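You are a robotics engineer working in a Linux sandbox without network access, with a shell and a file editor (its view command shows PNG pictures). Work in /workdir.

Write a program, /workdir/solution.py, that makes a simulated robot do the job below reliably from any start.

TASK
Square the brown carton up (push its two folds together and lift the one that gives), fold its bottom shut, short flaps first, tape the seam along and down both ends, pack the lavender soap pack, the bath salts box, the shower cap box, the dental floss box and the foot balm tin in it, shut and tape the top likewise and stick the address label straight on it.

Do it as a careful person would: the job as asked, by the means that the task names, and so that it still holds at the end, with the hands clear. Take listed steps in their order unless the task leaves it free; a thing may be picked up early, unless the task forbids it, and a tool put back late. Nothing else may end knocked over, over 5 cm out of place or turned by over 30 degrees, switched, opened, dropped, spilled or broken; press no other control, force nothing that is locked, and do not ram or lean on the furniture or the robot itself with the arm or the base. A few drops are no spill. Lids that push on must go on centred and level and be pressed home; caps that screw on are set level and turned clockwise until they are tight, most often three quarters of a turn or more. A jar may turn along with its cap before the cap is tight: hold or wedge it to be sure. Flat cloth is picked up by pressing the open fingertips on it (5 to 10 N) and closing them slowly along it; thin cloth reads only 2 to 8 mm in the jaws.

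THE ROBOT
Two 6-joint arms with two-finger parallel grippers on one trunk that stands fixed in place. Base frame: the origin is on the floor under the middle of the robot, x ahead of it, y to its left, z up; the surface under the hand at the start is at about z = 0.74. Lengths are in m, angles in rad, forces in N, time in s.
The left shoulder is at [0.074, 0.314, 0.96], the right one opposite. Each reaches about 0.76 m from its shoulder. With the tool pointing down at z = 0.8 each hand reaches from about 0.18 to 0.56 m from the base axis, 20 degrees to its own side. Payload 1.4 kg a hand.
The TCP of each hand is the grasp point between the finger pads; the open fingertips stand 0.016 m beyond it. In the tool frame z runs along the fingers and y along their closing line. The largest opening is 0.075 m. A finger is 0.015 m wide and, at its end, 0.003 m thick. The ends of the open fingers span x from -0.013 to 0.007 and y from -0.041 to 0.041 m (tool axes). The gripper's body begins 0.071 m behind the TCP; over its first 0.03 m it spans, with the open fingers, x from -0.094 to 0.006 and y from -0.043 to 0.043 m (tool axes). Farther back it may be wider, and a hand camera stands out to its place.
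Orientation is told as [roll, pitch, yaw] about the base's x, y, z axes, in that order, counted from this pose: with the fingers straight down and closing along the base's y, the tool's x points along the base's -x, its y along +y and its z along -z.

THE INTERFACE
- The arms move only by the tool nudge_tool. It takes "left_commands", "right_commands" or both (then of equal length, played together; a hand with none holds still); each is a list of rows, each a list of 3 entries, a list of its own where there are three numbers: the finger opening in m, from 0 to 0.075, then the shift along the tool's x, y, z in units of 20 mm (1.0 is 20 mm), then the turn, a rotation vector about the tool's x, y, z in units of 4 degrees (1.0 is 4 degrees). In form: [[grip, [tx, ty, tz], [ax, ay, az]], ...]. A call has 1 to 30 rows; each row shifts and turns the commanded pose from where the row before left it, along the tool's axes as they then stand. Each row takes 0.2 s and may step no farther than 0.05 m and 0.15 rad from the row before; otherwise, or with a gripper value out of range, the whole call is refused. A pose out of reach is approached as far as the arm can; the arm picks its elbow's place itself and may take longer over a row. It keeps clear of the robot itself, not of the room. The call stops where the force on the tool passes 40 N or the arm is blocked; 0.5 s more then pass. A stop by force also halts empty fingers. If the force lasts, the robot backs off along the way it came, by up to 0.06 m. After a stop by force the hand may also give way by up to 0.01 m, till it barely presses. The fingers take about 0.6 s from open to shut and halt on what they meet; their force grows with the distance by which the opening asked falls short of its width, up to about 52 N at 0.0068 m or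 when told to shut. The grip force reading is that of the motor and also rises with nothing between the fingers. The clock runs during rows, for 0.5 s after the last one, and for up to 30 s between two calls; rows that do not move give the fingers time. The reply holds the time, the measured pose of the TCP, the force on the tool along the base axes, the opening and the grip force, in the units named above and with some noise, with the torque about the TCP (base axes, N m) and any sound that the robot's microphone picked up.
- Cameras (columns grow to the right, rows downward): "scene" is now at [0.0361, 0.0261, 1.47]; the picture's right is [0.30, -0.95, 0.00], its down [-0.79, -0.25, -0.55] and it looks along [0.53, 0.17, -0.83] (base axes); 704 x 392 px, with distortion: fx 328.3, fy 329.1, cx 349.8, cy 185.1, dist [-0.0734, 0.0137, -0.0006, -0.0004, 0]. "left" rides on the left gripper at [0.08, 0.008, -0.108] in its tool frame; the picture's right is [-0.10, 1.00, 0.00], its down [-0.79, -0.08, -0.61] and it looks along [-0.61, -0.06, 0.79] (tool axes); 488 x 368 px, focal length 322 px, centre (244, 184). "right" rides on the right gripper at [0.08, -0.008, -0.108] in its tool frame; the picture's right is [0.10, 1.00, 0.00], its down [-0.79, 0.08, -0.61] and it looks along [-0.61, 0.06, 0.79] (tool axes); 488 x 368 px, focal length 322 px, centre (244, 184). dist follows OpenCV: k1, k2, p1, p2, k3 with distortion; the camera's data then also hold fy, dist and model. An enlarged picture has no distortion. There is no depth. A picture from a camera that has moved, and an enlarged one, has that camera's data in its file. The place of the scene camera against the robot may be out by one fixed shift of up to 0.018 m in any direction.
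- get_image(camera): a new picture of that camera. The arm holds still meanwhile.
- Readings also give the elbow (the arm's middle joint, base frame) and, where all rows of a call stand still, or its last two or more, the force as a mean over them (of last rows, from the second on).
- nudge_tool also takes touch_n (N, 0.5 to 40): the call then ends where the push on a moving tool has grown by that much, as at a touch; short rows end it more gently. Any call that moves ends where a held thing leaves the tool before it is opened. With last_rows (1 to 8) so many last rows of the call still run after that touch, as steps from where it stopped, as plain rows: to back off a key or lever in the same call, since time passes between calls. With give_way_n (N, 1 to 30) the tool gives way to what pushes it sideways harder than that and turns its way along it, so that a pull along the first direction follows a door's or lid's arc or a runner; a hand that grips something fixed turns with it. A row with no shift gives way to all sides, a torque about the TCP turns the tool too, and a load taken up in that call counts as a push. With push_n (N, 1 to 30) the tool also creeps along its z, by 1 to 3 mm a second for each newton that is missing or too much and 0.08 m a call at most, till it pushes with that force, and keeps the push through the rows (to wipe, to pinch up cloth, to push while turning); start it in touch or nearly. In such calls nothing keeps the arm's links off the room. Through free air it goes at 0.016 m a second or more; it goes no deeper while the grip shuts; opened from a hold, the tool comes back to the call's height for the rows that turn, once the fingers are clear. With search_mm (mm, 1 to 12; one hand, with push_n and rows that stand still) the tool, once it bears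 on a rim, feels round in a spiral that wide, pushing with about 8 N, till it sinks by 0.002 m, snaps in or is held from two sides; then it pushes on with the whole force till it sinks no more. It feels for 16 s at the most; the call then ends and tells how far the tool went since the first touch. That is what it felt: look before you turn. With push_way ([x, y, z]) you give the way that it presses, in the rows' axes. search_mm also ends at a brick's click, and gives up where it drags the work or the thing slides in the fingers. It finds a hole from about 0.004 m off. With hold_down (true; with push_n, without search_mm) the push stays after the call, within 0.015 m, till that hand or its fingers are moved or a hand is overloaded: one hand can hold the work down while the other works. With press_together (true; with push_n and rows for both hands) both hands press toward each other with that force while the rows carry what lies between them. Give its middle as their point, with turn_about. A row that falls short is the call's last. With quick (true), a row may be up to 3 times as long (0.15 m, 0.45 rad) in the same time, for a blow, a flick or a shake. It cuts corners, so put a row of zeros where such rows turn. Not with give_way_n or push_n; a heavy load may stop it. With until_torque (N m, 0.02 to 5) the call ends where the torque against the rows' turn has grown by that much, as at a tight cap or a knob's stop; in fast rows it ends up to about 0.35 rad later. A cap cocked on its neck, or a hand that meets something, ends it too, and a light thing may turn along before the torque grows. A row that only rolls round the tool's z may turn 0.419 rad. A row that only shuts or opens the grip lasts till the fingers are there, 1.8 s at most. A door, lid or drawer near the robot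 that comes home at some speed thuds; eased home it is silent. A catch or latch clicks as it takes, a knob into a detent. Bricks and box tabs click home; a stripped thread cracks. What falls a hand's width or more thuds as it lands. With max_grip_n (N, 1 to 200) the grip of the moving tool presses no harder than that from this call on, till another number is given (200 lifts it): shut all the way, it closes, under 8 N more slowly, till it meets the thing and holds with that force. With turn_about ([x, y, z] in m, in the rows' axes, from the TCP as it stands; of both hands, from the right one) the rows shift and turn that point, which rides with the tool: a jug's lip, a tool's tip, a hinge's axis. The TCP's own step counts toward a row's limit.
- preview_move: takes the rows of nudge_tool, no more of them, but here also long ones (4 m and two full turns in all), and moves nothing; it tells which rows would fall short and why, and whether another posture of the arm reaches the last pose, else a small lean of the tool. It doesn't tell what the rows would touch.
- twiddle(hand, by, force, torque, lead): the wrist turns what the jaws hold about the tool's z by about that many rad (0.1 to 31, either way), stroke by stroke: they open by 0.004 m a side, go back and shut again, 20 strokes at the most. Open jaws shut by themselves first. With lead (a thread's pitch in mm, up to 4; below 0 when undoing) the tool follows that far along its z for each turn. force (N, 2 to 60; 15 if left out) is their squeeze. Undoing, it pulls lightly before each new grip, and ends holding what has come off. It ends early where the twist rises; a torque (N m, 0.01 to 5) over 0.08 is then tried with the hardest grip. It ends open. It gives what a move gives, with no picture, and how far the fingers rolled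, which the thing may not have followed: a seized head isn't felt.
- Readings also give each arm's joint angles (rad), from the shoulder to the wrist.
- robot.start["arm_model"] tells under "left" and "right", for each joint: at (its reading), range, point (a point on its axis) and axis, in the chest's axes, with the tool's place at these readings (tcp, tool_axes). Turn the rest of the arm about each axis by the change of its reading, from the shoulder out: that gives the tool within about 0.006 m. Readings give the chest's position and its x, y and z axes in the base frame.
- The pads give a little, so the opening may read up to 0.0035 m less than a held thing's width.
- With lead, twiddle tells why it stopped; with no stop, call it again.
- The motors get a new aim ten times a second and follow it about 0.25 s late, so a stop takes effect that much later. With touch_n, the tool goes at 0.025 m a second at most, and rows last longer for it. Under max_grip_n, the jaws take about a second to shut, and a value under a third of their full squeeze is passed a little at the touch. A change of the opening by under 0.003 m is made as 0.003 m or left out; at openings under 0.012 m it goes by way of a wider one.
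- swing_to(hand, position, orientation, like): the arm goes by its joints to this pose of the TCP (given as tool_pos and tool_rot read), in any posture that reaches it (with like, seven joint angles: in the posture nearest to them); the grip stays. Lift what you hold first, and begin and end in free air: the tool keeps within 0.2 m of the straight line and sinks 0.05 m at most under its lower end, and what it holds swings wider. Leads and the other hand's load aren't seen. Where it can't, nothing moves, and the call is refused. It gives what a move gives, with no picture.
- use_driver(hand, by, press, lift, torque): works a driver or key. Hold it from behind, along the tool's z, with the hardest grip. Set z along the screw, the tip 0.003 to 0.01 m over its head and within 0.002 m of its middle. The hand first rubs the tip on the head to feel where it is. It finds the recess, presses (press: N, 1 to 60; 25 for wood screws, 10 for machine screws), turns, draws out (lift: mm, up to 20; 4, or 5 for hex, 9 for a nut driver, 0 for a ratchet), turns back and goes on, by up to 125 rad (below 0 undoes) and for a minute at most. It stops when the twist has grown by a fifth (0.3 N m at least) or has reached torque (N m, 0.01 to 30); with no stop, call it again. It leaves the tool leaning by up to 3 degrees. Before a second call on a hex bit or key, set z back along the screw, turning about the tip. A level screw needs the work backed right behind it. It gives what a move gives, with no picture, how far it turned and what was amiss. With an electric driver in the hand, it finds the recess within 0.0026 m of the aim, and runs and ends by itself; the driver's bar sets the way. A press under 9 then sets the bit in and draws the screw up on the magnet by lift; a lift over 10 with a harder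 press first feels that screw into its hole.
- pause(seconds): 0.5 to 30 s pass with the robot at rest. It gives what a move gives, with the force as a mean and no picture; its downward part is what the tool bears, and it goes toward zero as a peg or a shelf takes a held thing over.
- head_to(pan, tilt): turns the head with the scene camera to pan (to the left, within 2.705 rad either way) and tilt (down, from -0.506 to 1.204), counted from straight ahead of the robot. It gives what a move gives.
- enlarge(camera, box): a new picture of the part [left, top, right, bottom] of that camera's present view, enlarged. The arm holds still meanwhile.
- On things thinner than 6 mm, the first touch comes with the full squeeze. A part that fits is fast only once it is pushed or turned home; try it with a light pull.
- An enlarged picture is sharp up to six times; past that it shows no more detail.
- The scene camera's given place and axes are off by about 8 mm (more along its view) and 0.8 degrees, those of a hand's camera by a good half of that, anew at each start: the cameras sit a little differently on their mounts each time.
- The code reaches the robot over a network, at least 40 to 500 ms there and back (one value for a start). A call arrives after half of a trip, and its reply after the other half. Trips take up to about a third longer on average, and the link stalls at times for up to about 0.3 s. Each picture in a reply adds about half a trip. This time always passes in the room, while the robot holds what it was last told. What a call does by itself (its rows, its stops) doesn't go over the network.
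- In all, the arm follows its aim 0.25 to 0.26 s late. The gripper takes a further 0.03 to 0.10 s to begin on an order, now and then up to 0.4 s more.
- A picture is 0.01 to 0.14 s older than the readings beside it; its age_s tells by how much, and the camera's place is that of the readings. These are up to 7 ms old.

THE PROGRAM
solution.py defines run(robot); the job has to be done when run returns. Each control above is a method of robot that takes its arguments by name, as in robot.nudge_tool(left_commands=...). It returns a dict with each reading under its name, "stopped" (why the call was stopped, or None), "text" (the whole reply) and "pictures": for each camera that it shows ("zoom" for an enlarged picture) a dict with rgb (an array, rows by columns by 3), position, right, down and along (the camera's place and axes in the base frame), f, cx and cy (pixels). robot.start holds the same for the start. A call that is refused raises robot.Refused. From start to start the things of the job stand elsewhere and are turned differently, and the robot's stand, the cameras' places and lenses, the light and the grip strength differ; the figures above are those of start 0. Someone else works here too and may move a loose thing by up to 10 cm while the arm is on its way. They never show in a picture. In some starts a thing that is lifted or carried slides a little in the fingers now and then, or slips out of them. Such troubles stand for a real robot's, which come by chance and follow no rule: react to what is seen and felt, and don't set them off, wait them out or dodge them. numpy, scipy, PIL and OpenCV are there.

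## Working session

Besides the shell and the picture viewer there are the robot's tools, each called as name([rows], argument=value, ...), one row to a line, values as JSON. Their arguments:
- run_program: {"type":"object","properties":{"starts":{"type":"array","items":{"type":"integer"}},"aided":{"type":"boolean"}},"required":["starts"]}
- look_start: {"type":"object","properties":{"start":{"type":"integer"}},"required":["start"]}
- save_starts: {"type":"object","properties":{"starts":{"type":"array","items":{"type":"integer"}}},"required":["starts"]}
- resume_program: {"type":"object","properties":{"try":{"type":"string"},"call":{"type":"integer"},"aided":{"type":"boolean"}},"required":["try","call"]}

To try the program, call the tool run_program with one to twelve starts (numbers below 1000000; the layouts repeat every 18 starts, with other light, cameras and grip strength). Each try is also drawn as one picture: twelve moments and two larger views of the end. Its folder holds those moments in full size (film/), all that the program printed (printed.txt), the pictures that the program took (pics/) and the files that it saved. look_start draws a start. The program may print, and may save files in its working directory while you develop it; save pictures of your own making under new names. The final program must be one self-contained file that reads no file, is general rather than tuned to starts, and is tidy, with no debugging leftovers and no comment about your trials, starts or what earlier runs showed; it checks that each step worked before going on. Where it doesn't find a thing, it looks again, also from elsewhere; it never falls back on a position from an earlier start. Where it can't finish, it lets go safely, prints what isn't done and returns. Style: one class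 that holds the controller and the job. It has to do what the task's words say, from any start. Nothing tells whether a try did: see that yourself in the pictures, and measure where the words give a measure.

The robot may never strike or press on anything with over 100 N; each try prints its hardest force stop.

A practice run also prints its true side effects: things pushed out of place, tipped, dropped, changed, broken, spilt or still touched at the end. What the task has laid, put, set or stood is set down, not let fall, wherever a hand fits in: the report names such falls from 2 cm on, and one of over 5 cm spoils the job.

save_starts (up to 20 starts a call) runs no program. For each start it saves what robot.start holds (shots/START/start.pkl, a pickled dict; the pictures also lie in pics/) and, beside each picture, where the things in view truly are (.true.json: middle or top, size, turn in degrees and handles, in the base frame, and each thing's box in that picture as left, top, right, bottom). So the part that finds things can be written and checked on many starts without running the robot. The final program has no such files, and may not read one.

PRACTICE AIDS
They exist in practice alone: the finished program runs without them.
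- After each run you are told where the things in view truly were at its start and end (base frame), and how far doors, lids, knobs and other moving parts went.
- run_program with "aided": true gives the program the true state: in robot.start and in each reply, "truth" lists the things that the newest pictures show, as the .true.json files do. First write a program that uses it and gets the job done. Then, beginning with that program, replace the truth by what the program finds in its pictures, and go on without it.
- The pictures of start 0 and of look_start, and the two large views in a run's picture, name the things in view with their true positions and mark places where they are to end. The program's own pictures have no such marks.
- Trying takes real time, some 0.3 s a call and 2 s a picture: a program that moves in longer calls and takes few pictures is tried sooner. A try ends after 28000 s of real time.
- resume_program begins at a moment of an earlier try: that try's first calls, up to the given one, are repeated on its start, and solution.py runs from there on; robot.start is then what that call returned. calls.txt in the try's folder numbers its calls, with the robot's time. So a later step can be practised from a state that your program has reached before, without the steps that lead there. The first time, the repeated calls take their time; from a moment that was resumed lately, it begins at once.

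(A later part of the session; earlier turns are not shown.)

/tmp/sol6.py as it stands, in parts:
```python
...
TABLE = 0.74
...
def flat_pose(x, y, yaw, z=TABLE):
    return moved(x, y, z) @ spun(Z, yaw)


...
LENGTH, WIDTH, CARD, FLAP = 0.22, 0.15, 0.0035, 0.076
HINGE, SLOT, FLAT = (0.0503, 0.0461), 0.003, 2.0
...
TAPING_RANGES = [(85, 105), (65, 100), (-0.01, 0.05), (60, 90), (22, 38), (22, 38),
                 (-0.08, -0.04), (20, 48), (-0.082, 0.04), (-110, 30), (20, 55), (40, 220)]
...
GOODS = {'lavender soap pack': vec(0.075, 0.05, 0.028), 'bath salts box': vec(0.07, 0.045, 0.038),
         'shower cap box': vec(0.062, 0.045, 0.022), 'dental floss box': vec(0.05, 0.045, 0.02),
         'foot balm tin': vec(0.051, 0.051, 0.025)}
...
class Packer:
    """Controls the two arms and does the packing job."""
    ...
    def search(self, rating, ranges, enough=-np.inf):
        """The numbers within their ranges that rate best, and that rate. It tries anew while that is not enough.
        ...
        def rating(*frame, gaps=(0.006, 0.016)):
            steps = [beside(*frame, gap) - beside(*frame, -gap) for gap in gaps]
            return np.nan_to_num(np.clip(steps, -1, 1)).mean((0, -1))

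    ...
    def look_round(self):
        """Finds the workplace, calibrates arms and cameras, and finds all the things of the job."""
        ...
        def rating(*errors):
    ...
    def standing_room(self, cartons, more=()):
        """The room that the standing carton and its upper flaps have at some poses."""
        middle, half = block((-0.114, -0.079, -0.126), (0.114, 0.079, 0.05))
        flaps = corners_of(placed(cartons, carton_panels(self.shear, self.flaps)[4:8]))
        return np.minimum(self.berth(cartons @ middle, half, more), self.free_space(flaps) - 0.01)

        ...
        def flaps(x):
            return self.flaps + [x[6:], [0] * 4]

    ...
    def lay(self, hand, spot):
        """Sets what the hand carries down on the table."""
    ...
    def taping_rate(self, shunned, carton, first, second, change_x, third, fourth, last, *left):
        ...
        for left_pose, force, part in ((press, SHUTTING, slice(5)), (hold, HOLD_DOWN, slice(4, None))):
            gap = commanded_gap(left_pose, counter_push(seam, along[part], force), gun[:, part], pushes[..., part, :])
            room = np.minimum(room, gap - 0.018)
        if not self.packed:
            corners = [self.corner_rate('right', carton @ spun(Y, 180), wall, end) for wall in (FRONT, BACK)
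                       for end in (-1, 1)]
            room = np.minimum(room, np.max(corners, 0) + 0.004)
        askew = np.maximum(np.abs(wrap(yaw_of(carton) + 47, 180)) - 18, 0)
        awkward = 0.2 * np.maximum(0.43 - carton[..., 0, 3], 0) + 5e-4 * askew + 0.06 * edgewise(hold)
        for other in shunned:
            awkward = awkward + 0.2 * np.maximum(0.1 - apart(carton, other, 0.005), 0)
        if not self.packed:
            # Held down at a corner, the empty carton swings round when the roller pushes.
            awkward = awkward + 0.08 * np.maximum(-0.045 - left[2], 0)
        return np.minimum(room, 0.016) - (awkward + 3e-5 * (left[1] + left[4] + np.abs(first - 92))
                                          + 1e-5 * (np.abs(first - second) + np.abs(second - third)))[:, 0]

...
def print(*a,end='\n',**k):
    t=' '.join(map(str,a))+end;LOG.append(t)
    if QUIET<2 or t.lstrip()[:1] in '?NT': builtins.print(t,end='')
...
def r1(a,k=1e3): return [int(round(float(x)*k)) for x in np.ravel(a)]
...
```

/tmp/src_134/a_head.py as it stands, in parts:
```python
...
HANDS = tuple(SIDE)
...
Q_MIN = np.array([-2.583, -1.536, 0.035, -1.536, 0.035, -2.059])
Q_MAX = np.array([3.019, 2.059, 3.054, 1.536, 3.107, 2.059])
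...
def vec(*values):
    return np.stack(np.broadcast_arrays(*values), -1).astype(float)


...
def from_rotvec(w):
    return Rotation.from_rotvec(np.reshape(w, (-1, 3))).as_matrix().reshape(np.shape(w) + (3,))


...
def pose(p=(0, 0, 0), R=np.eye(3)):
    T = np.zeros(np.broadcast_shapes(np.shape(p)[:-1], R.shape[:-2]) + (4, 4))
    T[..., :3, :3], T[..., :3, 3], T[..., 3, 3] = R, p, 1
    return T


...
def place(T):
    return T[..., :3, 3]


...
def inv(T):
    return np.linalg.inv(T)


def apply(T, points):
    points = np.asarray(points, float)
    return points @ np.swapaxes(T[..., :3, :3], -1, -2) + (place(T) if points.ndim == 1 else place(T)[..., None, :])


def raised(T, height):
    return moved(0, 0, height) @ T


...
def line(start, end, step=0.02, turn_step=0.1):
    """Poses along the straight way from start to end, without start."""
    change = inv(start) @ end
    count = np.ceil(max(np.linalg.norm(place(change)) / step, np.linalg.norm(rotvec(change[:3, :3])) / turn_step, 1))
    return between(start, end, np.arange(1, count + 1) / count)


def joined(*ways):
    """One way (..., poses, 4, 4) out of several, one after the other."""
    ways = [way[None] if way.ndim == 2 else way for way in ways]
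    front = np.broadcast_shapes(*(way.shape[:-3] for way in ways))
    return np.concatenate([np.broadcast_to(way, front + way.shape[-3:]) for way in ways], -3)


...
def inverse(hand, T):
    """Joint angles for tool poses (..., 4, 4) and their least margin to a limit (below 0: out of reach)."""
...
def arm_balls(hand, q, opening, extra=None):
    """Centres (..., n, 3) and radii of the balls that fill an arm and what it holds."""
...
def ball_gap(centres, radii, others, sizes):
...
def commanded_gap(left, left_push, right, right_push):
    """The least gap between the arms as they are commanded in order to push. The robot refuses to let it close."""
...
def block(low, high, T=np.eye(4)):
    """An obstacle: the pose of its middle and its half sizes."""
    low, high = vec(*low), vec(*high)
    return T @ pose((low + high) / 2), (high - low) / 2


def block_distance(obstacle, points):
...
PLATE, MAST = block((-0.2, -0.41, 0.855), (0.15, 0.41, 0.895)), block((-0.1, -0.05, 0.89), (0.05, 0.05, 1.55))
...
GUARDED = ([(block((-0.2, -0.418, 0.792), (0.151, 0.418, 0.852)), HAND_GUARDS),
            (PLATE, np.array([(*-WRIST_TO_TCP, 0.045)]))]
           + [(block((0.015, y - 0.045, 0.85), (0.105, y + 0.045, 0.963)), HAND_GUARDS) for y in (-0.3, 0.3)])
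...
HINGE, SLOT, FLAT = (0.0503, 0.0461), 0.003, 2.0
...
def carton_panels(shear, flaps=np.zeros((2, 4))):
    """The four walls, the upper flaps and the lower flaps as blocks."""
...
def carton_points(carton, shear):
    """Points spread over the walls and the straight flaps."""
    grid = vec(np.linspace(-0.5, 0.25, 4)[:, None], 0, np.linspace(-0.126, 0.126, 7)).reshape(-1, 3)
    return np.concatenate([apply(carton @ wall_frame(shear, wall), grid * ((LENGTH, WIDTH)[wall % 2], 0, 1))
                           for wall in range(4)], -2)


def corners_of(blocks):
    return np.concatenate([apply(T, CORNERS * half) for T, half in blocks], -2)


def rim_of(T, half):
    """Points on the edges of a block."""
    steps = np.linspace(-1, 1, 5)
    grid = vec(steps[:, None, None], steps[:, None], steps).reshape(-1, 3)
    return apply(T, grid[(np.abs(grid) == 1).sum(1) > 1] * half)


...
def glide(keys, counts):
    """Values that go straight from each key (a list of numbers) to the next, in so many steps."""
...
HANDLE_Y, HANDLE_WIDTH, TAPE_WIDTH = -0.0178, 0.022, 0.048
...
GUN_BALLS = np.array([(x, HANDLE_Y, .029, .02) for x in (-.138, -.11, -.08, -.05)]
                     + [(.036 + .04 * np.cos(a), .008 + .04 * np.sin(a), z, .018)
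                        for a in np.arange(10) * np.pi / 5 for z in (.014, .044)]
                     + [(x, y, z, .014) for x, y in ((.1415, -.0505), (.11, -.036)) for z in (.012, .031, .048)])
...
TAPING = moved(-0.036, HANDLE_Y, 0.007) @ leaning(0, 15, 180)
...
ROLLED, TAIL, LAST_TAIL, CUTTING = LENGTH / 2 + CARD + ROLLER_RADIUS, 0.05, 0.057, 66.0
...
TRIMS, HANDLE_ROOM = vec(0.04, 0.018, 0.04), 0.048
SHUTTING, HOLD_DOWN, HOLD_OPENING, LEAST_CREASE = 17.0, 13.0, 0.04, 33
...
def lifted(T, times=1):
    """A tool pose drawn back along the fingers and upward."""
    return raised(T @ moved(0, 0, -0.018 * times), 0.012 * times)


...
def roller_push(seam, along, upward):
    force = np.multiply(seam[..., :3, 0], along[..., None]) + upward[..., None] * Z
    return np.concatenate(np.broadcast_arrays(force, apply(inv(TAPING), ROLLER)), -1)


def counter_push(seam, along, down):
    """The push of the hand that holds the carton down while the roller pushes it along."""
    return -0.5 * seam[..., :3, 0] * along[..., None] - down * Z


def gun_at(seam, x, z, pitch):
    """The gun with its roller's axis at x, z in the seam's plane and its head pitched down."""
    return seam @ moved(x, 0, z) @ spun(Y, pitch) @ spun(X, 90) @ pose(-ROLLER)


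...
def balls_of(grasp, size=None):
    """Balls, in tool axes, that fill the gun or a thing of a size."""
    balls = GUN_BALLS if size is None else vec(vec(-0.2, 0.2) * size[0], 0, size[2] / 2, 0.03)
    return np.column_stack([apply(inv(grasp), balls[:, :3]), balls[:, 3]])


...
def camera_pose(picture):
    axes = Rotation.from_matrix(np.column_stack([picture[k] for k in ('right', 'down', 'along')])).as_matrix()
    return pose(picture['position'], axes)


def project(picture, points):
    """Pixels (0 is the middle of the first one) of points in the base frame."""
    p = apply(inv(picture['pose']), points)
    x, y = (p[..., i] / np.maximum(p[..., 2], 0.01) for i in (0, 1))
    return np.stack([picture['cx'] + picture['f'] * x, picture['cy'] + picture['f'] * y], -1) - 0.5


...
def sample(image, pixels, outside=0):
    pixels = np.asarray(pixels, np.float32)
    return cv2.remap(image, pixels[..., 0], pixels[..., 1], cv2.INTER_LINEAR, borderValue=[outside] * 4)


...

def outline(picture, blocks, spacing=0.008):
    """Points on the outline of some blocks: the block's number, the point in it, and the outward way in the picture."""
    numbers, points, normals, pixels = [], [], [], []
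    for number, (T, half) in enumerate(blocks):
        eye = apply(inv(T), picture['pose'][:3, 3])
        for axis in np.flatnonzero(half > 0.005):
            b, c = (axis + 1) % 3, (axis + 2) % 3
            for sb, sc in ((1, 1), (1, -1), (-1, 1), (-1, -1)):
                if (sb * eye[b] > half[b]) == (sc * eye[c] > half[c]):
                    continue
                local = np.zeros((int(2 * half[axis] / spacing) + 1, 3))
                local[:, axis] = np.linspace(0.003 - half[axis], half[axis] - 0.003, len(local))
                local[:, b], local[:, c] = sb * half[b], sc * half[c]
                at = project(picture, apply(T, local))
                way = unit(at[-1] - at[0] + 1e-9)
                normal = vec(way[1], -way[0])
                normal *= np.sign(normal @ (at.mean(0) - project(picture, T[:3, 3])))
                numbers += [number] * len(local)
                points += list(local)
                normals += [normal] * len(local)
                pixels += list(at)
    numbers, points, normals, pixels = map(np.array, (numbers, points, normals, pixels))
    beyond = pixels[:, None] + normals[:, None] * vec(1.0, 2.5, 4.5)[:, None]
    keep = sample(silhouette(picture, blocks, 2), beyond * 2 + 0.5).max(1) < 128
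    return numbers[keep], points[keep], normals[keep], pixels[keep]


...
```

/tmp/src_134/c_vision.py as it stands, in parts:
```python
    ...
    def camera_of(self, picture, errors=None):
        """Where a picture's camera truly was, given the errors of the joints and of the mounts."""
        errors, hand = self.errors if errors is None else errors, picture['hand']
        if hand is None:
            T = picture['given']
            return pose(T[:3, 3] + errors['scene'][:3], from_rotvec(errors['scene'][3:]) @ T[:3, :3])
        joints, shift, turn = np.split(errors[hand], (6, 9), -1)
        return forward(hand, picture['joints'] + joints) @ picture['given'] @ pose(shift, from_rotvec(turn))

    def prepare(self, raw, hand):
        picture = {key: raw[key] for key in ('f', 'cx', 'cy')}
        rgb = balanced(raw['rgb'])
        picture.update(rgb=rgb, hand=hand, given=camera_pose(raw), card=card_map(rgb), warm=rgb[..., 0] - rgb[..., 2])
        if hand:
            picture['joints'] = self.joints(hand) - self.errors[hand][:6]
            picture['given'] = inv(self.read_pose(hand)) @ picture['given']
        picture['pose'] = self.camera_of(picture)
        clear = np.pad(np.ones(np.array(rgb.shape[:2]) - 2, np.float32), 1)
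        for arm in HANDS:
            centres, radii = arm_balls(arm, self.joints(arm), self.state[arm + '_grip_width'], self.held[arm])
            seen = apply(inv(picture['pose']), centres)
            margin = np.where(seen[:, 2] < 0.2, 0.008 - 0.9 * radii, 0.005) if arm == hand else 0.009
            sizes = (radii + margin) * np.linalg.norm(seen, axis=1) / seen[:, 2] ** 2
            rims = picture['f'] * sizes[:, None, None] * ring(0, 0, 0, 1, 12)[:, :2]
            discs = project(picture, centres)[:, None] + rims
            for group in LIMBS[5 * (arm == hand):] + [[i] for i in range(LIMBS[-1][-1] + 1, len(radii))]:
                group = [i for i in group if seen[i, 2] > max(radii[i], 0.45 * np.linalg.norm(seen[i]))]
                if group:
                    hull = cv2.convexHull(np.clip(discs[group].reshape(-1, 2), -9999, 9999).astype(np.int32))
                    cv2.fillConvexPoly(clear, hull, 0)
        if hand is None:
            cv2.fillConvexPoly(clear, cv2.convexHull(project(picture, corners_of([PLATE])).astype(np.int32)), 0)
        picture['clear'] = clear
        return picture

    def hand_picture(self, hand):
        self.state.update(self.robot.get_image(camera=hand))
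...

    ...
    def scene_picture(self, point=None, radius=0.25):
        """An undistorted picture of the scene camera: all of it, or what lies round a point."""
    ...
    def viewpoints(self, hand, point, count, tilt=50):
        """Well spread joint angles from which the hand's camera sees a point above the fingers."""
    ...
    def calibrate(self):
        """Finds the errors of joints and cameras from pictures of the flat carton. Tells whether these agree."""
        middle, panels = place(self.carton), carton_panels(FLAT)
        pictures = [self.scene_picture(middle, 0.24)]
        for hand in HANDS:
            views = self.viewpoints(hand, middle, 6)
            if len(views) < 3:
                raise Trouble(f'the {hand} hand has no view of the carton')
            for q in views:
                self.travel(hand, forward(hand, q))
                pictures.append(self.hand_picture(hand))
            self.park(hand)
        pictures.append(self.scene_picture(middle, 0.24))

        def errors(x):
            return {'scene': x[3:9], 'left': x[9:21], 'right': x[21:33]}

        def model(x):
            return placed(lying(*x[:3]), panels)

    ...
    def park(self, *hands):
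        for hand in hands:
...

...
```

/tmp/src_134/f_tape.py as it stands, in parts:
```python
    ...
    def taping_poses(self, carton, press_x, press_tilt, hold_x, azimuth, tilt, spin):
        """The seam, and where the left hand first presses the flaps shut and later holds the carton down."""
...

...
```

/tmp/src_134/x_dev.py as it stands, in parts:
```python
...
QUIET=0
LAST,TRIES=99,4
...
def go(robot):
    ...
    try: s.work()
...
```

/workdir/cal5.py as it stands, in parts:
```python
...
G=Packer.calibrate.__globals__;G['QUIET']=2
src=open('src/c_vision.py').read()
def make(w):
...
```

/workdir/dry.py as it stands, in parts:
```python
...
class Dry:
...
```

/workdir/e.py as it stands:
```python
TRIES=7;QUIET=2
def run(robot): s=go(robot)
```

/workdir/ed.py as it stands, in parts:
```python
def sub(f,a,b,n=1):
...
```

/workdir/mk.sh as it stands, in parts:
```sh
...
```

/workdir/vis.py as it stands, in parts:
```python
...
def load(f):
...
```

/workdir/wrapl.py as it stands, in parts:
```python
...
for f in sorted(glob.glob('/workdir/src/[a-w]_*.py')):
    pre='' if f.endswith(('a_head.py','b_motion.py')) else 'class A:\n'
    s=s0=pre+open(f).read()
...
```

```bash
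cd /workdir && cat > /tmp/p.py <<'E'
from ed import *
sub('a_head.py','''def rim_of(T, half):
    """Points on the edges of a block."""
    steps = np.linspace(-1, 1, 5)''','''def rim_of(T, half, count=5):
    """Points on the edges of a block."""
    steps = np.linspace(-1, 1, count)''')
sub('a_head.py','''def outline(picture, blocks''','''def hide_plate(picture):
    """Marks the robot's plate as being in the way of a picture."""
    points = rim_of(*PLATE, 21)
    points = points[apply(inv(picture['pose']), points)[:, 2] > 0.01]
    if len(points):
        cv2.fillConvexPoly(picture['clear'], cv2.convexHull(project(picture, points).astype(np.int32)), 0)
    return picture


def outline(picture, blocks''')
sub('c_vision.py','''        if hand is None:
            cv2.fillConvexPoly(clear, cv2.convexHull(project(picture, corners_of([PLATE])).astype(np.int32)), 0)
        picture['clear'] = clear
        return picture
''','''        picture['clear'] = clear
        return picture if hand else hide_plate(picture)
''')
sub('c_vision.py','''        middle, panels = place(self.carton), carton_panels(FLAT)
        pictures = [self.scene_picture(middle, 0.24)]
        for hand in HANDS:
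            views = self.viewpoints(hand, middle, 6)''','''        middle, panels, points = place(self.carton), carton_panels(FLAT), carton_points(self.carton, FLAT)
        pictures = [self.scene_picture(middle, 0.24)]
        for hand in HANDS:
            views = self.viewpoints(hand, points[points[:, 0] > min(0.2, middle[0])].mean(0), 6)''')
sub('c_vision.py','''                pictures.append(self.hand_picture(hand))
            self.park(hand)''','''                pictures.append(hide_plate(self.hand_picture(hand)))
            self.park(hand)''')
E
PYTHONPATH=. python3 /tmp/p.py
cat > e0.py <<'E'
TRIES=2;QUIET=0;LAST=0
def run(robot):
    s=go(robot)
    pickle.dump({'table':s.table,'things':s.things},open('lay.pkl','wb'))
E
./mk.sh e0.py
```

```text
(no output)
```

run_program(starts=[6,24], aided=true)

```text
start 6: the program ran to its end; ended at 72 s after 48 calls; force stops 0; side effects: none; picture: runs/137_start6/film.png
truly, at the start (base frame, m): lavender soap pack middle [0.339, -0.041, 0.754], turned 102.0 degrees; brown carton inside top [0.209, -0.213, 0.818], turned -140.0 degrees; bath salts box middle [0.385, -0.117, 0.759], turned -140.0 degrees; shower cap box middle [0.449, -0.18, 0.751], turned -132.0 degrees; dental floss box middle [0.518, -0.11, 0.75], turned 18.0 degrees; foot balm tin middle [0.419, 0.04, 0.752], turned -81.0 degrees; address label middle [0.251, -0.619, 0.815], turned -135.0 degrees; brown carton left top flap middle [0.32, -0.289, 0.748], turned to 0.0 degrees (shut 90.0, open 0.0); brown carton left wall middle [0.265, -0.224, 0.748], turned to 2.0 degrees (shut 90.0, open 0.0); brown carton front top flap middle [0.295, -0.315, 0.742], turned to 0.0 degrees (shut 90.0, open 0.0); brown carton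 left bottom flap middle [0.21, -0.159, 0.748], turned to 0.0 degrees (shut 90.0, open 0.0); brown carton back top flap middle [0.181, -0.412, 0.751], turned to 0.0 degrees (shut 90.0, open 0.0); brown carton front bottom flap middle [0.18, -0.179, 0.742], turned to 0.0 degrees (shut 90.0, open 0.0); brown carton back wall middle [0.124, -0.344, 0.751], turned to 178.0 degrees (shut 90.0, open 0.0); label feeder middle [0.269, -0.637, 0.777], turned -135.0 degrees
truly, at the end (base frame, m): brown carton middle [0.238, -0.247, 0.742], turned -140.0 degrees; lavender soap pack middle [0.339, -0.041, 0.754], turned 102.0 degrees; brown carton inside top [0.209, -0.213, 0.818], turned -140.0 degrees; bath salts box middle [0.385, -0.117, 0.759], turned -140.0 degrees; shower cap box middle [0.449, -0.18, 0.751], turned -132.0 degrees; dental floss box middle [0.518, -0.11, 0.75], turned 18.0 degrees; foot balm tin middle [0.419, 0.04, 0.752], turned -81.0 degrees; address label middle [0.251, -0.619, 0.815], turned -135.0 degrees; brown carton left wall middle [0.265, -0.224, 0.748], turned to 2.0 degrees (shut 90.0, open 0.0); brown carton left top flap middle [0.32, -0.289, 0.748], turned to 0.0 degrees (shut 90.0, open 0.0); brown carton front top flap middle [0.295, -0.315, 0.742], turned to 0.0 degrees (shut 90.0, open 0.0); brown carton left bottom flap middle [0.21, -0.159, 0.748], turned to 0.0 degrees (shut 90.0, open 0.0); brown carton front bottom flap middle [0.18, -0.179, 0.742], turned to 0.0 degrees (shut 90.0, open 0.0); brown carton back wall middle [0.124, -0.344, 0.751], turned to 178.0 degrees (shut 90.0, open 0.0); brown carton back top flap middle [0.181, -0.412, 0.751], turned to 0.0 degrees (shut 90.0, open 0.0); brown carton back bottom flap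 middle [0.066, -0.276, 0.751], turned to 0.0 degrees (shut 90.0, open 0.0)
truly, parts that move: brown carton left top flap turns from 90 (shut) to 0 (open) degrees: 0 at the start, 0 to 0 on the way, 0 at the end; brown carton left wall turns from 90 (shut) to 0 (open) degrees: 2 at the start, 2 to 2 on the way, 2 at the end; brown carton front top flap turns from 90 (shut) to 0 (open) degrees: 0 at the start, 0 to 0 on the way, 0 at the end; brown carton left bottom flap turns from 90 (shut) to 0 (open) degrees: 0 at the start, 0 to 0 on the way, 0 at the end; brown carton back top flap turns from 90 (shut) to 0 (open) degrees: 0 at the start, 0 to 0 on the way, 0 at the end; brown carton front bottom flap turns from 90 (shut) to 0 (open) degrees: 0 at the start, 0 to 0 on the way, 0 at the end; brown carton back wall turns from 90 (shut) to 0 (open) degrees: 178 at the start, 178 to 178 on the way, 178 at the end; brown carton back bottom flap turns from 90 (shut) to 0 (open) degrees: 0 at the start, 0 to 0 on the way, 0 at the end

# 0 finding the things t=0 cpu=0
!room [464, -244] [-45, 84]
found carton s [174, -296, -139]  19
!cal [100, 92, 84, 99, 87, 95, 91, 91, 84, 82, 94, 100, 92, 100] [168, -294] -139.7 [-5, -1, -4, 2, 3, -9, -3, 11, 13, 15, -14, -59, 7, 0, -6, 5, 2, 2, -16, 0, -7, 59, -12, -33, 1, -2, 1, 1, 1, 0]
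!room [451, -248] [-45, 91]
found gun s [-38, -574, -36]  20
found label r [241, -615, -44] [-10, 4, 1] 19
found lavender s [327, -39, -78] [-12, 2, 0] 23
found bath s [373, -115, -139] [-12, 2, 1] 23
found shower s [436, -179, -132] [-13, 1, 0] 16
found dental s [505, -108, -161] [-13, 2, 1] 27
found foot s [406, 42, -143] [-13, 2, -62] 15

start 24: the program ran to its end; ended at 70 s after 46 calls; force stops 0; side effects: none; picture: runs/137_start24/film.png
truly, at the start (base frame, m): lavender soap pack middle [0.339, -0.041, 0.754], turned 102.0 degrees; brown carton inside top [0.209, -0.213, 0.818], turned -140.0 degrees; bath salts box middle [0.385, -0.117, 0.759], turned -140.0 degrees; shower cap box middle [0.449, -0.18, 0.751], turned -132.0 degrees; dental floss box middle [0.518, -0.11, 0.75], turned 18.0 degrees; foot balm tin middle [0.419, 0.04, 0.752], turned -81.0 degrees; address label middle [0.251, -0.619, 0.815], turned -135.0 degrees; brown carton front top flap middle [0.295, -0.315, 0.742], turned to 0.0 degrees (shut 90.0, open 0.0); brown carton left top flap middle [0.32, -0.289, 0.748], turned to 0.0 degrees (shut 90.0, open 0.0); brown carton back top flap middle [0.181, -0.412, 0.751], turned to 0.0 degrees (shut 90.0, open 0.0); brown carton left wall middle [0.265, -0.224, 0.748], turned to 2.0 degrees (shut 90.0, open 0.0); brown carton back wall middle [0.124, -0.344, 0.751], turned to 178.0 degrees (shut 90.0, open 0.0); brown carton front bottom flap middle [0.181, -0.179, 0.742], turned to 0.0 degrees (shut 90.0, open 0.0); brown carton left bottom flap middle [0.21, -0.159, 0.748], turned to 0.0 degrees (shut 90.0, open 0.0); label feeder middle [0.27, -0.637, 0.777], turned -135.0 degrees; blue tape gun middle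 [-0.026, -0.576, 0.769], turned -35.0 degrees
truly, at the end (base frame, m): brown carton middle [0.238, -0.247, 0.742], turned -140.0 degrees; lavender soap pack middle [0.339, -0.041, 0.754], turned 102.0 degrees; brown carton inside top [0.209, -0.213, 0.818], turned -140.0 degrees; bath salts box middle [0.385, -0.117, 0.759], turned -140.0 degrees; shower cap box middle [0.449, -0.18, 0.751], turned -132.0 degrees; dental floss box middle [0.518, -0.11, 0.75], turned 18.0 degrees; foot balm tin middle [0.419, 0.04, 0.752], turned -81.0 degrees; address label middle [0.251, -0.619, 0.815], turned -135.0 degrees; brown carton left wall middle [0.265, -0.224, 0.748], turned to 2.0 degrees (shut 90.0, open 0.0); brown carton left top flap middle [0.32, -0.289, 0.748], turned to 0.0 degrees (shut 90.0, open 0.0); brown carton front top flap middle [0.295, -0.315, 0.742], turned to 0.0 degrees (shut 90.0, open 0.0); brown carton left bottom flap middle [0.21, -0.159, 0.748], turned to 0.0 degrees (shut 90.0, open 0.0); brown carton front bottom flap middle [0.181, -0.179, 0.742], turned to 0.0 degrees (shut 90.0, open 0.0); brown carton back wall middle [0.124, -0.344, 0.751], turned to 178.0 degrees (shut 90.0, open 0.0); brown carton back top flap middle [0.181, -0.412, 0.751], turned to 0.0 degrees (shut 90.0, open 0.0); brown carton back bottom flap middle [0.066, -0.276, 0.751], turned to 0.0 degrees (shut 90.0, open 0.0)
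truly, parts that move: brown carton front top flap turns from 90 (shut) to 0 (open) degrees: 0 at the start, 0 to 0 on the way, 0 at the end; brown carton left top flap turns from 90 (shut) to 0 (open) degrees: 0 at the start, 0 to 0 on the way, 0 at the end; brown carton back top flap turns from 90 (shut) to 0 (open) degrees: 0 at the start, 0 to 0 on the way, 0 at the end; brown carton left wall turns from 90 (shut) to 0 (open) degrees: 2 at the start, 2 to 2 on the way, 2 at the end; brown carton back wall turns from 90 (shut) to 0 (open) degrees: 178 at the start, 178 to 178 on the way, 178 at the end; brown carton front bottom flap turns from 90 (shut) to 0 (open) degrees: 0 at the start, 0 to 0 on the way, 0 at the end; brown carton left bottom flap turns from 90 (shut) to 0 (open) degrees: 0 at the start, 0 to 0 on the way, 0 at the end; brown carton back bottom flap turns from 90 (shut) to 0 (open) degrees: 0 at the start, 0 to 0 on the way, 0 at the end

# 0 finding the things t=0 cpu=0
!room [461, -268] [-46, 89]
found carton s [168, -318, -141]  26
!cal [92, 95, 79, 84, 101, 89, 93, 89, 99, 91, 85, 102, 92] [167, -296] -140.3 [-9, 13, 7, 8, 2, -3, 0, 9, 17, 11, -13, -63, 1, 3, -2, -1, -3, -2, -21, -1, 11, 41, -14, -34, 3, 5, 11, -2, 2, 0]
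!room [452, -252] [-45, 89]
found gun s [-36, -570, -36]  22
found label r [233, -616, -47] [-18, 3, -2] 21
found lavender s [329, -46, -78] [-10, -5, 0] 25
found bath s [373, -120, 40] [-12, -3, 0] 28
found shower s [435, -184, -133] [-14, -4, -1] 20
found dental s [503, -115, -161] [-15, -5, 1] 36
found foot s [408, 33, -75] [-11, -7, 6] 21
```

```bash
cd /workdir && python3 - <<'E'
import pickle,glob,numpy as np
d=pickle.load(open(glob.glob('runs/137_start6/**/lay.pkl',recursive=True)[0],'rb'))
d['table'][0,3]+=.007
for T in d['things'].values(): T[0,3]+=.007
pickle.dump(d,open('lay/6.pkl','wb'))
E
ls runs/137_start6/pics | grep png | tr '\n' ' '; cat mont.py | head -30
cat > l6.py <<'E'
"layout 6 bench: exec this to get s (Packer on a dry robot)"
import sys,os
os.environ['OMP_NUM_THREADS']='1';os.environ.setdefault('SOL','/tmp/sol6.py')
ARGS=sys.argv[1:];sys.argv=sys.argv[:1]
import pathlib
exec(pathlib.Path('/workdir/dry.py').read_text().split("args=[a for")[0])
def fresh(goods=False):
    s=Packer(Dry(6));s.look_round();s.homes['gun']=s.things['gun']
    if not goods:
        for n in GOODS: del s.room[n]
    return s
def best(s,rating,ranges,z,enough=0.005,places=[(0.2,0.62),(-0.5,0.2),(-90,90)],n=3):
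    def anywhere(x,y,yaw,*c):
        C=flat_pose(x,y,yaw,z);return np.minimum(rating(C,*c),s.standing_room(C))
    for _ in range(n):
        t=time.process_time();c,r=s.search(anywhere,places+ranges,enough);print(np.round(c,3),r1([r]),r1([s.standing_room(flat_pose(*c[:3],z)[None])]),round(time.process_time()-t),flush=True)
    return c
E
```

```text
000_left.png 000_right.png 000_scene.png 007_scene.png 008_zoom.png 010_scene.png 011_zoom.png 012_zoom.png 015_left.png 017_left.png 020_left.png 022_left.png 025_left.png 027_left.png 033_right.png 035_right.png 037_right.png 040_right.png 042_right.png 045_right.png 048_zoom.png 049_zoom.png 051_zoom.png 052_zoom.png 053_zoom.png 054_zoom.png 055_zoom.png 058_right.png import sys
from PIL import Image, ImageDraw
def mont(files,out,cols=2,scale=1.0,labels=True):
    ims=[Image.open(f).convert('RGB') for f in files]
    ims=[i.resize((int(i.width*scale),int(i.height*scale)),Image.LANCZOS) for i in ims]
    w=max(i.width for i in ims);h=max(i.height for i in ims)
    rows=(len(ims)+cols-1)//cols
    W=Image.new('RGB',(w*cols,h*rows))
    for k,i in enumerate(ims):
        if labels: ImageDraw.Draw(i).text((3,3),'/'.join(files[k].split('/')[-3:]).replace('/pics',''),fill=(255,255,0))
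        W.paste(i,((k%cols)*w,(k//cols)*h))
    W.save(out)
if __name__=='__main__':
    mont(sys.argv[4:],sys.argv[1],int(sys.argv[2]),float(sys.argv[3]))
```

View /workdir/runs/137_start6/film.png

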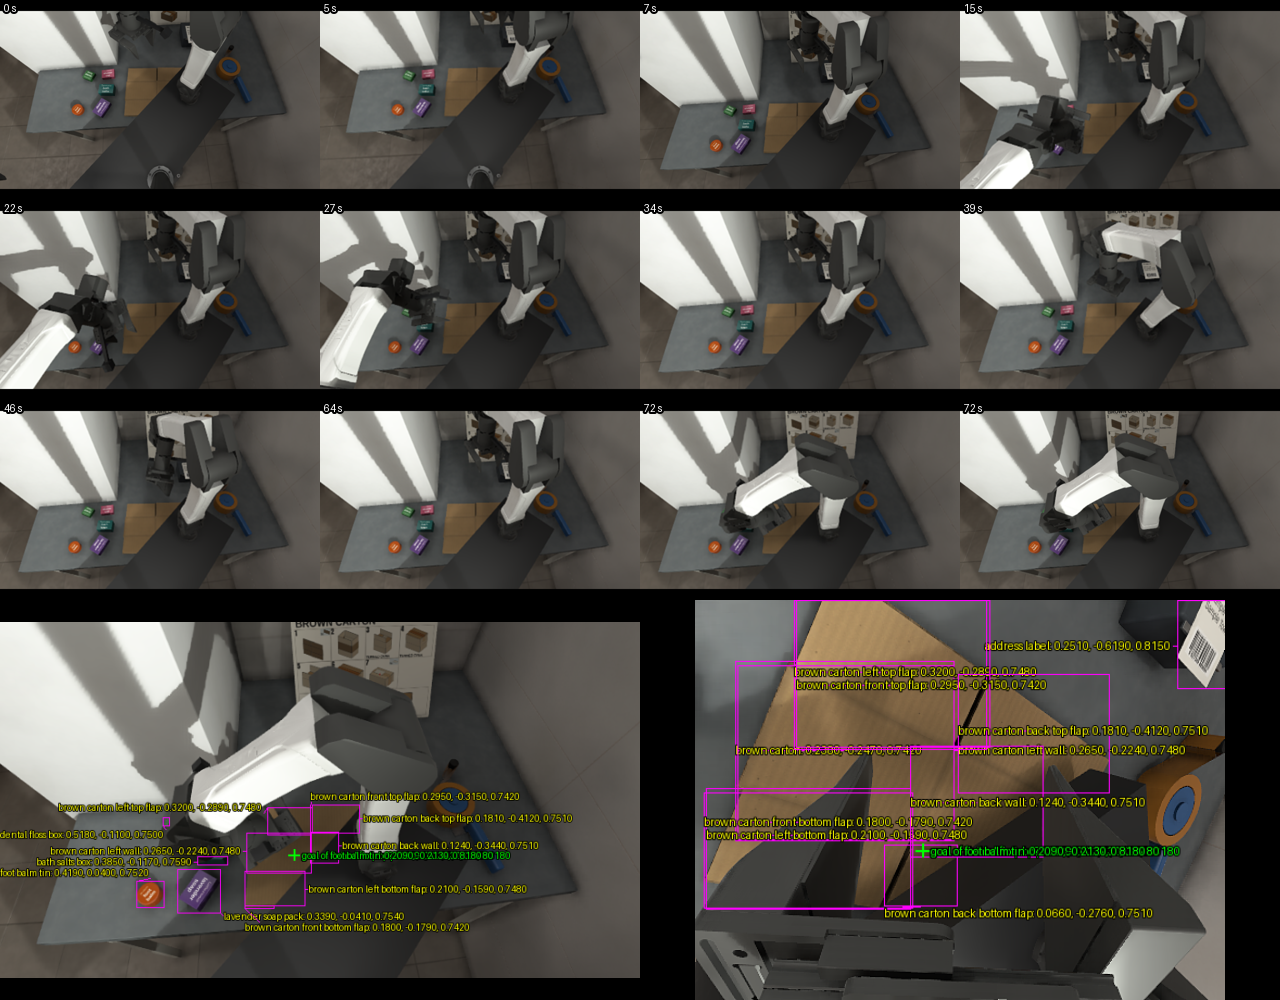

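```bash
cd /workdir && cat src/[a-w]_*.py src/x_dev.py e.py | sed 's/0.2 \* np.maximum(0.43 - carton\[..., 0, 3\], 0)/0 * carton[..., 0, 3]/' > /tmp/sol6.py; cat > /tmp/b1.py <<'E'
exec(open('/workdir/l6.py').read())
s=fresh();s.shear=90.;s.flaps=np.array([[45,90,45,90],[0]*4],float)
top=ARGS[0]=='top'
z=TABLE+(HINGE[0]+CARD/2 if top else HINGE[0]+FLAP)
if top: s.packed={'x':0};s.flaps[1]=90
s.carton=flat_pose(.38,-.27,-50,z)
best(s,partial(s.taping_rate,[]),TAPING_RANGES,z,0.02,[(0.28,0.45),(-0.36,-0.15),(-80,-20)],2)
E
python3 /tmp/b1.py top > /tmp/o1 & python3 /tmp/b1.py bot > /tmp/o2; wait; cat /tmp/o1 /tmp/o2
```

```text
[  0.384  -0.274 -62.026  85.264  80.979   0.04   66.239  36.676  37.889  -0.074  47.569  -0.08  -44.745  55.    142.622] [-2] [-1] 9
[  0.382  -0.269 -62.08   85.     70.279   0.036  73.831  36.903  37.966  -0.062  43.578  -0.082 -46.722  54.732 144.296] [-2] [-2] 8
[  0.367  -0.277 -51.162  86.946  85.      0.023  86.727  37.391  38.     -0.072  46.605  -0.03  -52.756  49.163 149.124] [0] [1] 10
[  0.373  -0.276 -61.028  85.     86.168   0.026  81.232  37.342  37.352  -0.066  45.579  -0.071 -49.365  54.166 142.95 ] [1] [7] 9
```

```bash
cd /workdir && for d in runs/132_*; do awk '/^# (6|16) /{p=1} /^# (7|17) /{p=0} p&&/^!survey/&&!seen{sv=$2 $3 $4 $5} p&&/^!here/{h=$NF} p&&/^shut/{print FILENAME, sv, h}' $d/log.txt; done | cut -c6-80; cat > /tmp/b2.py <<'E'
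exec(open('/workdir/l6.py').read())
s=fresh();s.shear=90.;s.flaps=np.array([[45,90,45,90],[90]*4],float)
def terms(carton, first, second, change_x, third, fourth, last, *left):
    self=s
    seam, press, hold = self.taping_poses(carton, *left)
    box = [block((-0.1135, -0.0785, -0.2), (0.1135, 0.0785, 0), seam)]
    keys = [(0.15, -TAIL, first), (0.15, -TAIL, first), (ROLLED, 0.02, first), (0.105, 0.012, second),
            (change_x, 0.012, third), (-0.08, 0.012, fourth), (-0.1135, 0.012, fourth),
            (-ROLLED, -LAST_TAIL, last), (-ROLLED - 0.015, -LAST_TAIL, CUTTING)]
    gun = gun_at(seam, *glide(keys, (1, 1, 1, 2, 2, 1, 1, 2))) @ TAPING
    presses, holds = raised(press, vec(0, 0.08)), joined(hold, lifted(hold))
    for hand,P,held,op in(('left',joined(presses,holds),None,.05),('right',gun,balls_of(TAPING),HANDLE_WIDTH)):
        q,m=inverse(hand,P);print(hand,'margin',r1(m/10), 'which', np.minimum(q-Q_MIN,Q_MAX-q).argmin(-1))
        c,r=arm_balls(hand,q,op,held)
        for n,bl in s.room.items():
            for k,o in enumerate(bl):
                d=(block_distance(o,c[...,4:,:])-r[4:])
                if d.min()<.02: print('  ',n,k,r1(d.min(-1)),d.argmin(-1)+4)
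        for o,gd in GUARDED:
            d=(block_distance(o, apply(P, gd[:, :3])) - gd[:, 3]).min(-1)
            if d.min()<.02: print('   guard',r1(d))
    for nm,L,part in(('press',press,slice(5)),('hold',hold,slice(4,None))):
        print(nm,r1(ball_gap(*arm_balls('right',inverse('right',gun[part])[0],HANDLE_WIDTH,balls_of(TAPING)),*arm_balls('left',inverse('left',L)[0],.075))-.01))
    along = vec(0, -6, -3, 0, 0, 0, 0, -2, 6, 6, 0)
    pushes = roller_push(seam, along, vec(0, 0, -6, -8, -8, -8, -8, -8, -2, 0, 0))
    for left_pose, force, part in ((press, SHUTTING, slice(5)), (hold, HOLD_DOWN, slice(4, None))):
        print('cmd',r1(commanded_gap(left_pose, counter_push(seam, along[part], force), gun[part], pushes[..., part, :])-.018))
    arm, radii = arm_balls('left', inverse('left',hold)[0], 0)
    handle = apply(gun[5:] @ inv(TAPING), GUN_BALLS[:1, :3])
    print('handle',r1(ball_gap(arm[..., 3:12, :], radii[3:12], handle, GUN_BALLS[:1, 3])-HANDLE_ROOM))
terms(flat_pose(.382,-.269,-62,TABLE+HINGE[0]+CARD/2),85.,70.279,0.036,73.831,36.903,37.966,-0.062,43.578,-0.082,-46.722,54.732,144.296)
terms(flat_pose(.373,-.276,-61,TABLE+HINGE[0]+FLAP),85.,86.168,0.026,81.232,37.342,37.352,-0.066,45.579,-0.071,-49.365,54.166,142.95)
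E
python3 /tmp/b2.py
```

```text
132_start110/log.txt [455,-27,866][152, [10]
132_start110/log.txt [423,-97,792][-51, [4]
132_start115/log.txt [461,-54,866][-32, [11]
132_start115/log.txt [432,-193,792][-53, [11]
132_start117/log.txt [421,-239,866][143, [7]
132_start117/log.txt [423,-211,792][-53, [8]
132_start127/log.txt [422,-178,866][148, [7]
132_start128/log.txt [450,-22,866][153, [6]
132_start128/log.txt [419,-94,792][128, [2]
132_start129/log.txt [472,-96,866][147, [14]
132_start129/log.txt [469,-102,792][-44, [12]
132_start130/log.txt [466,-94,866][151, [10]
132_start130/log.txt [438,-211,792][-45, [10]
132_start131/log.txt [446,-192,866][147, [12]
132_start131/log.txt [445,-161,792][-42, [12]
132_start133/log.txt [466,-69,866][151, [13]
132_start133/log.txt [457,-25,792][151, [9]
132_start134/log.txt [456,-116,866][145, [12]
132_start134/log.txt [466,-90,792][-30, [13]
132_start135/log.txt [421,-207,866][130, [7]
132_start135/log.txt [421,-205,792][-53, [8]
132_start136/log.txt [423,-149,866][150, [9]
132_start136/log.txt [456,-63,792][-31, [10]
left margin [86, 66, 56, 60] which [1 3 5 5]
right margin [55, 59, 60, 55, 52, 32, 31, 41, 32, 26, 23] which [4 4 2 2 2 2 2 2 2 2 2]
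   robot 0 [198, 204, 173, 161, 150, 108, 61, 54, 5, 19, 34] [19 19 19 19 19 19 19 19 19 19 19]
   furniture 4 [8, 31, 78, 108, 137, 231, 316, 348, 359, 344, 322] [64 64 64 64 64 64 80 80 80 62 64]
   guard [176, 195, 167, 157, 147, 110, 71, 66, 1, 20, 34]
press [158, 153, 82, 60, 39]
hold [75, 30, 6, 4, 13, 11, 10]
cmd [52]
cmd [19]
handle [95, 20, 2, 27, 26, 49]
left margin [77, 43, 35, 30] which [3 3 5 3]
right margin [51, 54, 56, 66, 81, 64, 51, 47, 41, 44, 45] which [4 4 4 4 4 2 2 4 2 2 2]
   robot 1 [242, 214, 206, 185, 178, 180, 41, 14, 7, 40, 92] [ 6  6  6  6  6 13 12 12 12 12 12]
   furniture 4 [8, 32, 50, 92, 134, 229, 318, 350, 362, 347, 324] [64 64 64 64 64 64 80 80 80 62 64]
press [165, 160, 142, 99, 57]
hold [56, 23, 8, 7, 22, 18, 13]
cmd [76]
cmd [33]
handle [110, 26, 9, 8, 25, 53]
```

```bash
cd /workdir && cat runs/137_start6/pics/048_zoom.json; echo; cat runs/137_start6/pics/049_zoom.json; echo; cat > /tmp/ov.py <<'E'
exec(open('/workdir/l6.py').read())
from PIL import Image
def ov(f,err,table,out):
    j=json.load(open(f+'.json'));im=np.array(Image.open(f+'.png').convert('RGB'))
    T=camera_pose(j);e=np.array(err)/1e3
    p=dict(j,pose=pose(T[:3,3]+e[:3],from_rotvec(e[3:])@T[:3,:3]))
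    k=2;im=cv2.resize((255*(im/255.)**.7).astype(np.uint8),None,fx=k,fy=k,interpolation=cv2.INTER_CUBIC)
    def ln(a,b,c):
        P=((project(p,apply(table,np.array([a,b],float)))+.5)*k).astype(int);cv2.line(im,tuple(map(int,P[0])),tuple(map(int,P[1])),c,1)
    for x in(.22,.26,.3): ln((x,0,0),(x,-.8,0),(255,0,0))
    for y in(-.1,-.2,-.3): ln((0,y,0),(.3,y,0),(0,255,0))
    ln((0,0,0),(0,0,.3),(0,0,255));ln((0,0,0),(0,.4,0),(0,0,255));ln((0,0,0),(.3,0,0),(0,0,255))
    Image.fromarray(im).save(out)
ov('/workdir/runs/137_start6/pics/049_zoom',[-5, -1, -4, 2, 3, -9],flat_pose(.451,-.248,-45),'/workdir/v/ov.png')
E
python3 /tmp/ov.py
```

```text
{"position": [0.0088, -0.0648, 1.4687], "right": [-0.7637, -0.6456, 0.0], "down": [-0.5437, 0.6432, -0.5391], "along": [0.348, -0.4117, -0.8422], "f": 615.1, "cx": 333.7, "cy": 69.7, "age_s": 0.048}
{"position": [0.0088, -0.0648, 1.4687], "right": [-0.7637, -0.6456, 0.0], "down": [-0.5437, 0.6432, -0.5391], "along": [0.348, -0.4117, -0.8422], "f": 318.4, "cx": 348.9, "cy": 183.4, "age_s": 0.023}
```

View /workdir/v/ov.png

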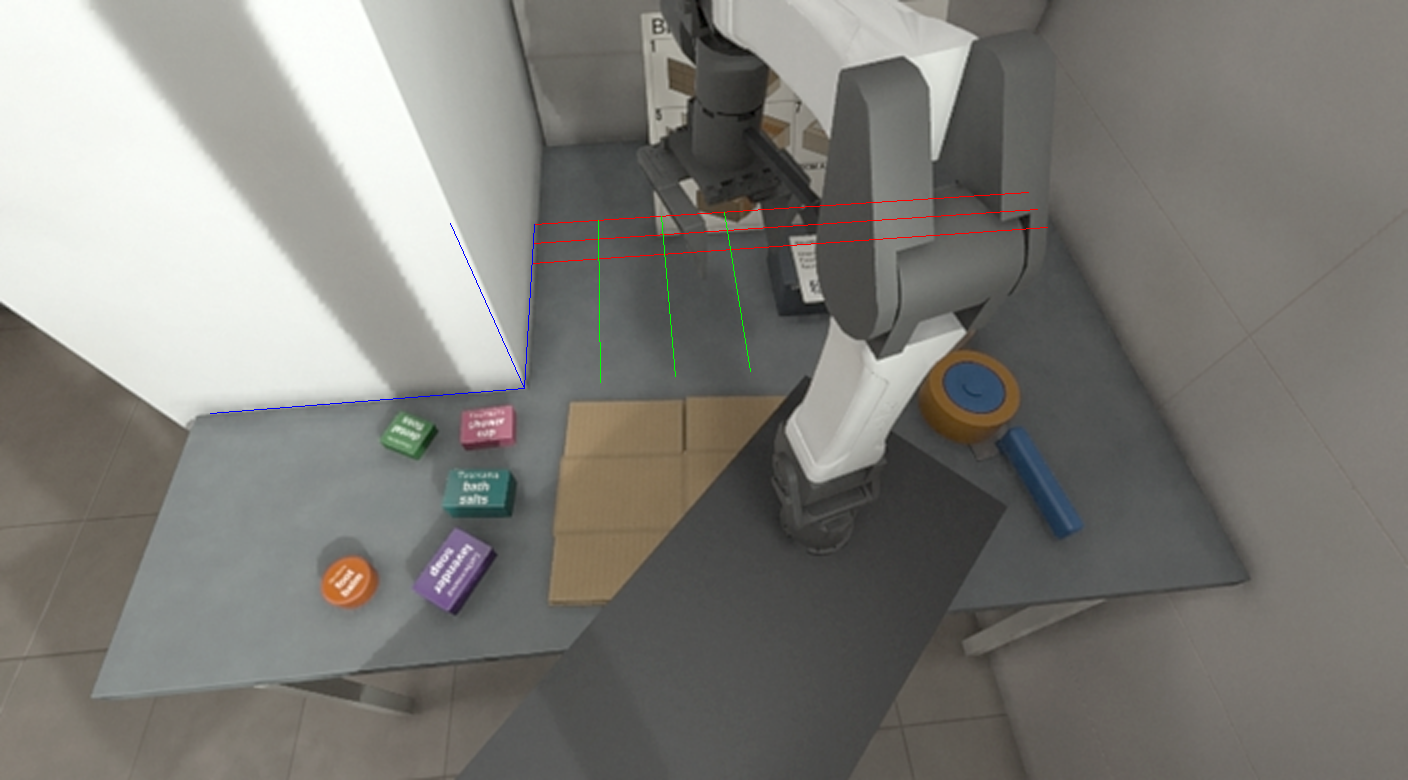

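```bash
cd /workdir && cat > /tmp/ov2.py <<'E'
exec(open('/workdir/l6.py').read())
from PIL import Image
import re
tiles=[]
for run in ['132_start110','132_start117','132_start115','132_start127','132_start129','132_start130','132_start131','132_start134','132_start136','131_start101','131_start107','131_start124']:
    d='/workdir/runs/'+run;L=open(d+'/log.txt').read()
    e=np.array(eval(re.findall(r'!cal .*(\[[^\]]*\])\n',L)[-1])[:6])/1e3;a,b=re.findall(r'!room (\[.*?\]) (\[.*?\])',L)[-1];a,b=eval(a),eval(b);table=flat_pose(a[0]/1e3,a[1]/1e3,b[0])
    lab=eval(re.findall(r'found label \w (\[.*?\])',L)[0])
    f=[f for f in sorted(glob.glob(d+'/pics/*_zoom.json')) if json.load(open(f))['f']<345][1][:-5]
    j=json.load(open(f+'.json'));im=np.array(Image.open(f+'.png').convert('RGB'));T=camera_pose(j)
    p=dict(j,pose=pose(T[:3,3]+e[:3],from_rotvec(e[3:])@T[:3,:3]))
    xs=np.arange(.42,.0,-.002);ys=np.arange(.05,-.6,-.002)
    t=(255*(sample(im,project(p,apply(table,vec(xs[:,None],ys,0))))/255.)**.7).astype(np.uint8)
    for x in(.22,.26): t[np.abs(xs-x).argmin(),::2]=(255,0,0)
    for y in(0,-.1,-.2): t[::3,np.abs(ys-y).argmin()]=(0,255,0)
    cv2.putText(t,f"{int(run.split('start')[1])%18} {r1(apply(inv(table),vec(lab[0]/1e3,lab[1]/1e3,0))[:2])}",(3,205),0,.45,(255,255,0));tiles.append(t)
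Image.fromarray(np.vstack([np.hstack(tiles[i:i+4]) for i in(0,4,8)])).save('/workdir/v/ov.png')
E
python3 /tmp/ov2.py
```

```text
Traceback (most recent call last):
  File "/tmp/ov2.py", line 9, in <module>
    f=[f for f in sorted(glob.glob(d+'/pics/*_zoom.json')) if json.load(open(f))['f']<345][1][:-5]
      ~~~~~~~~~~~~~~~~~~~~~~~~~~~~~~~~~~~~~~~~~~~~~~~~~~~~~~~~~~~~~~~~~~~~~~~~~~~~~~~~~~~~^^^
IndexError: list index out of range
```

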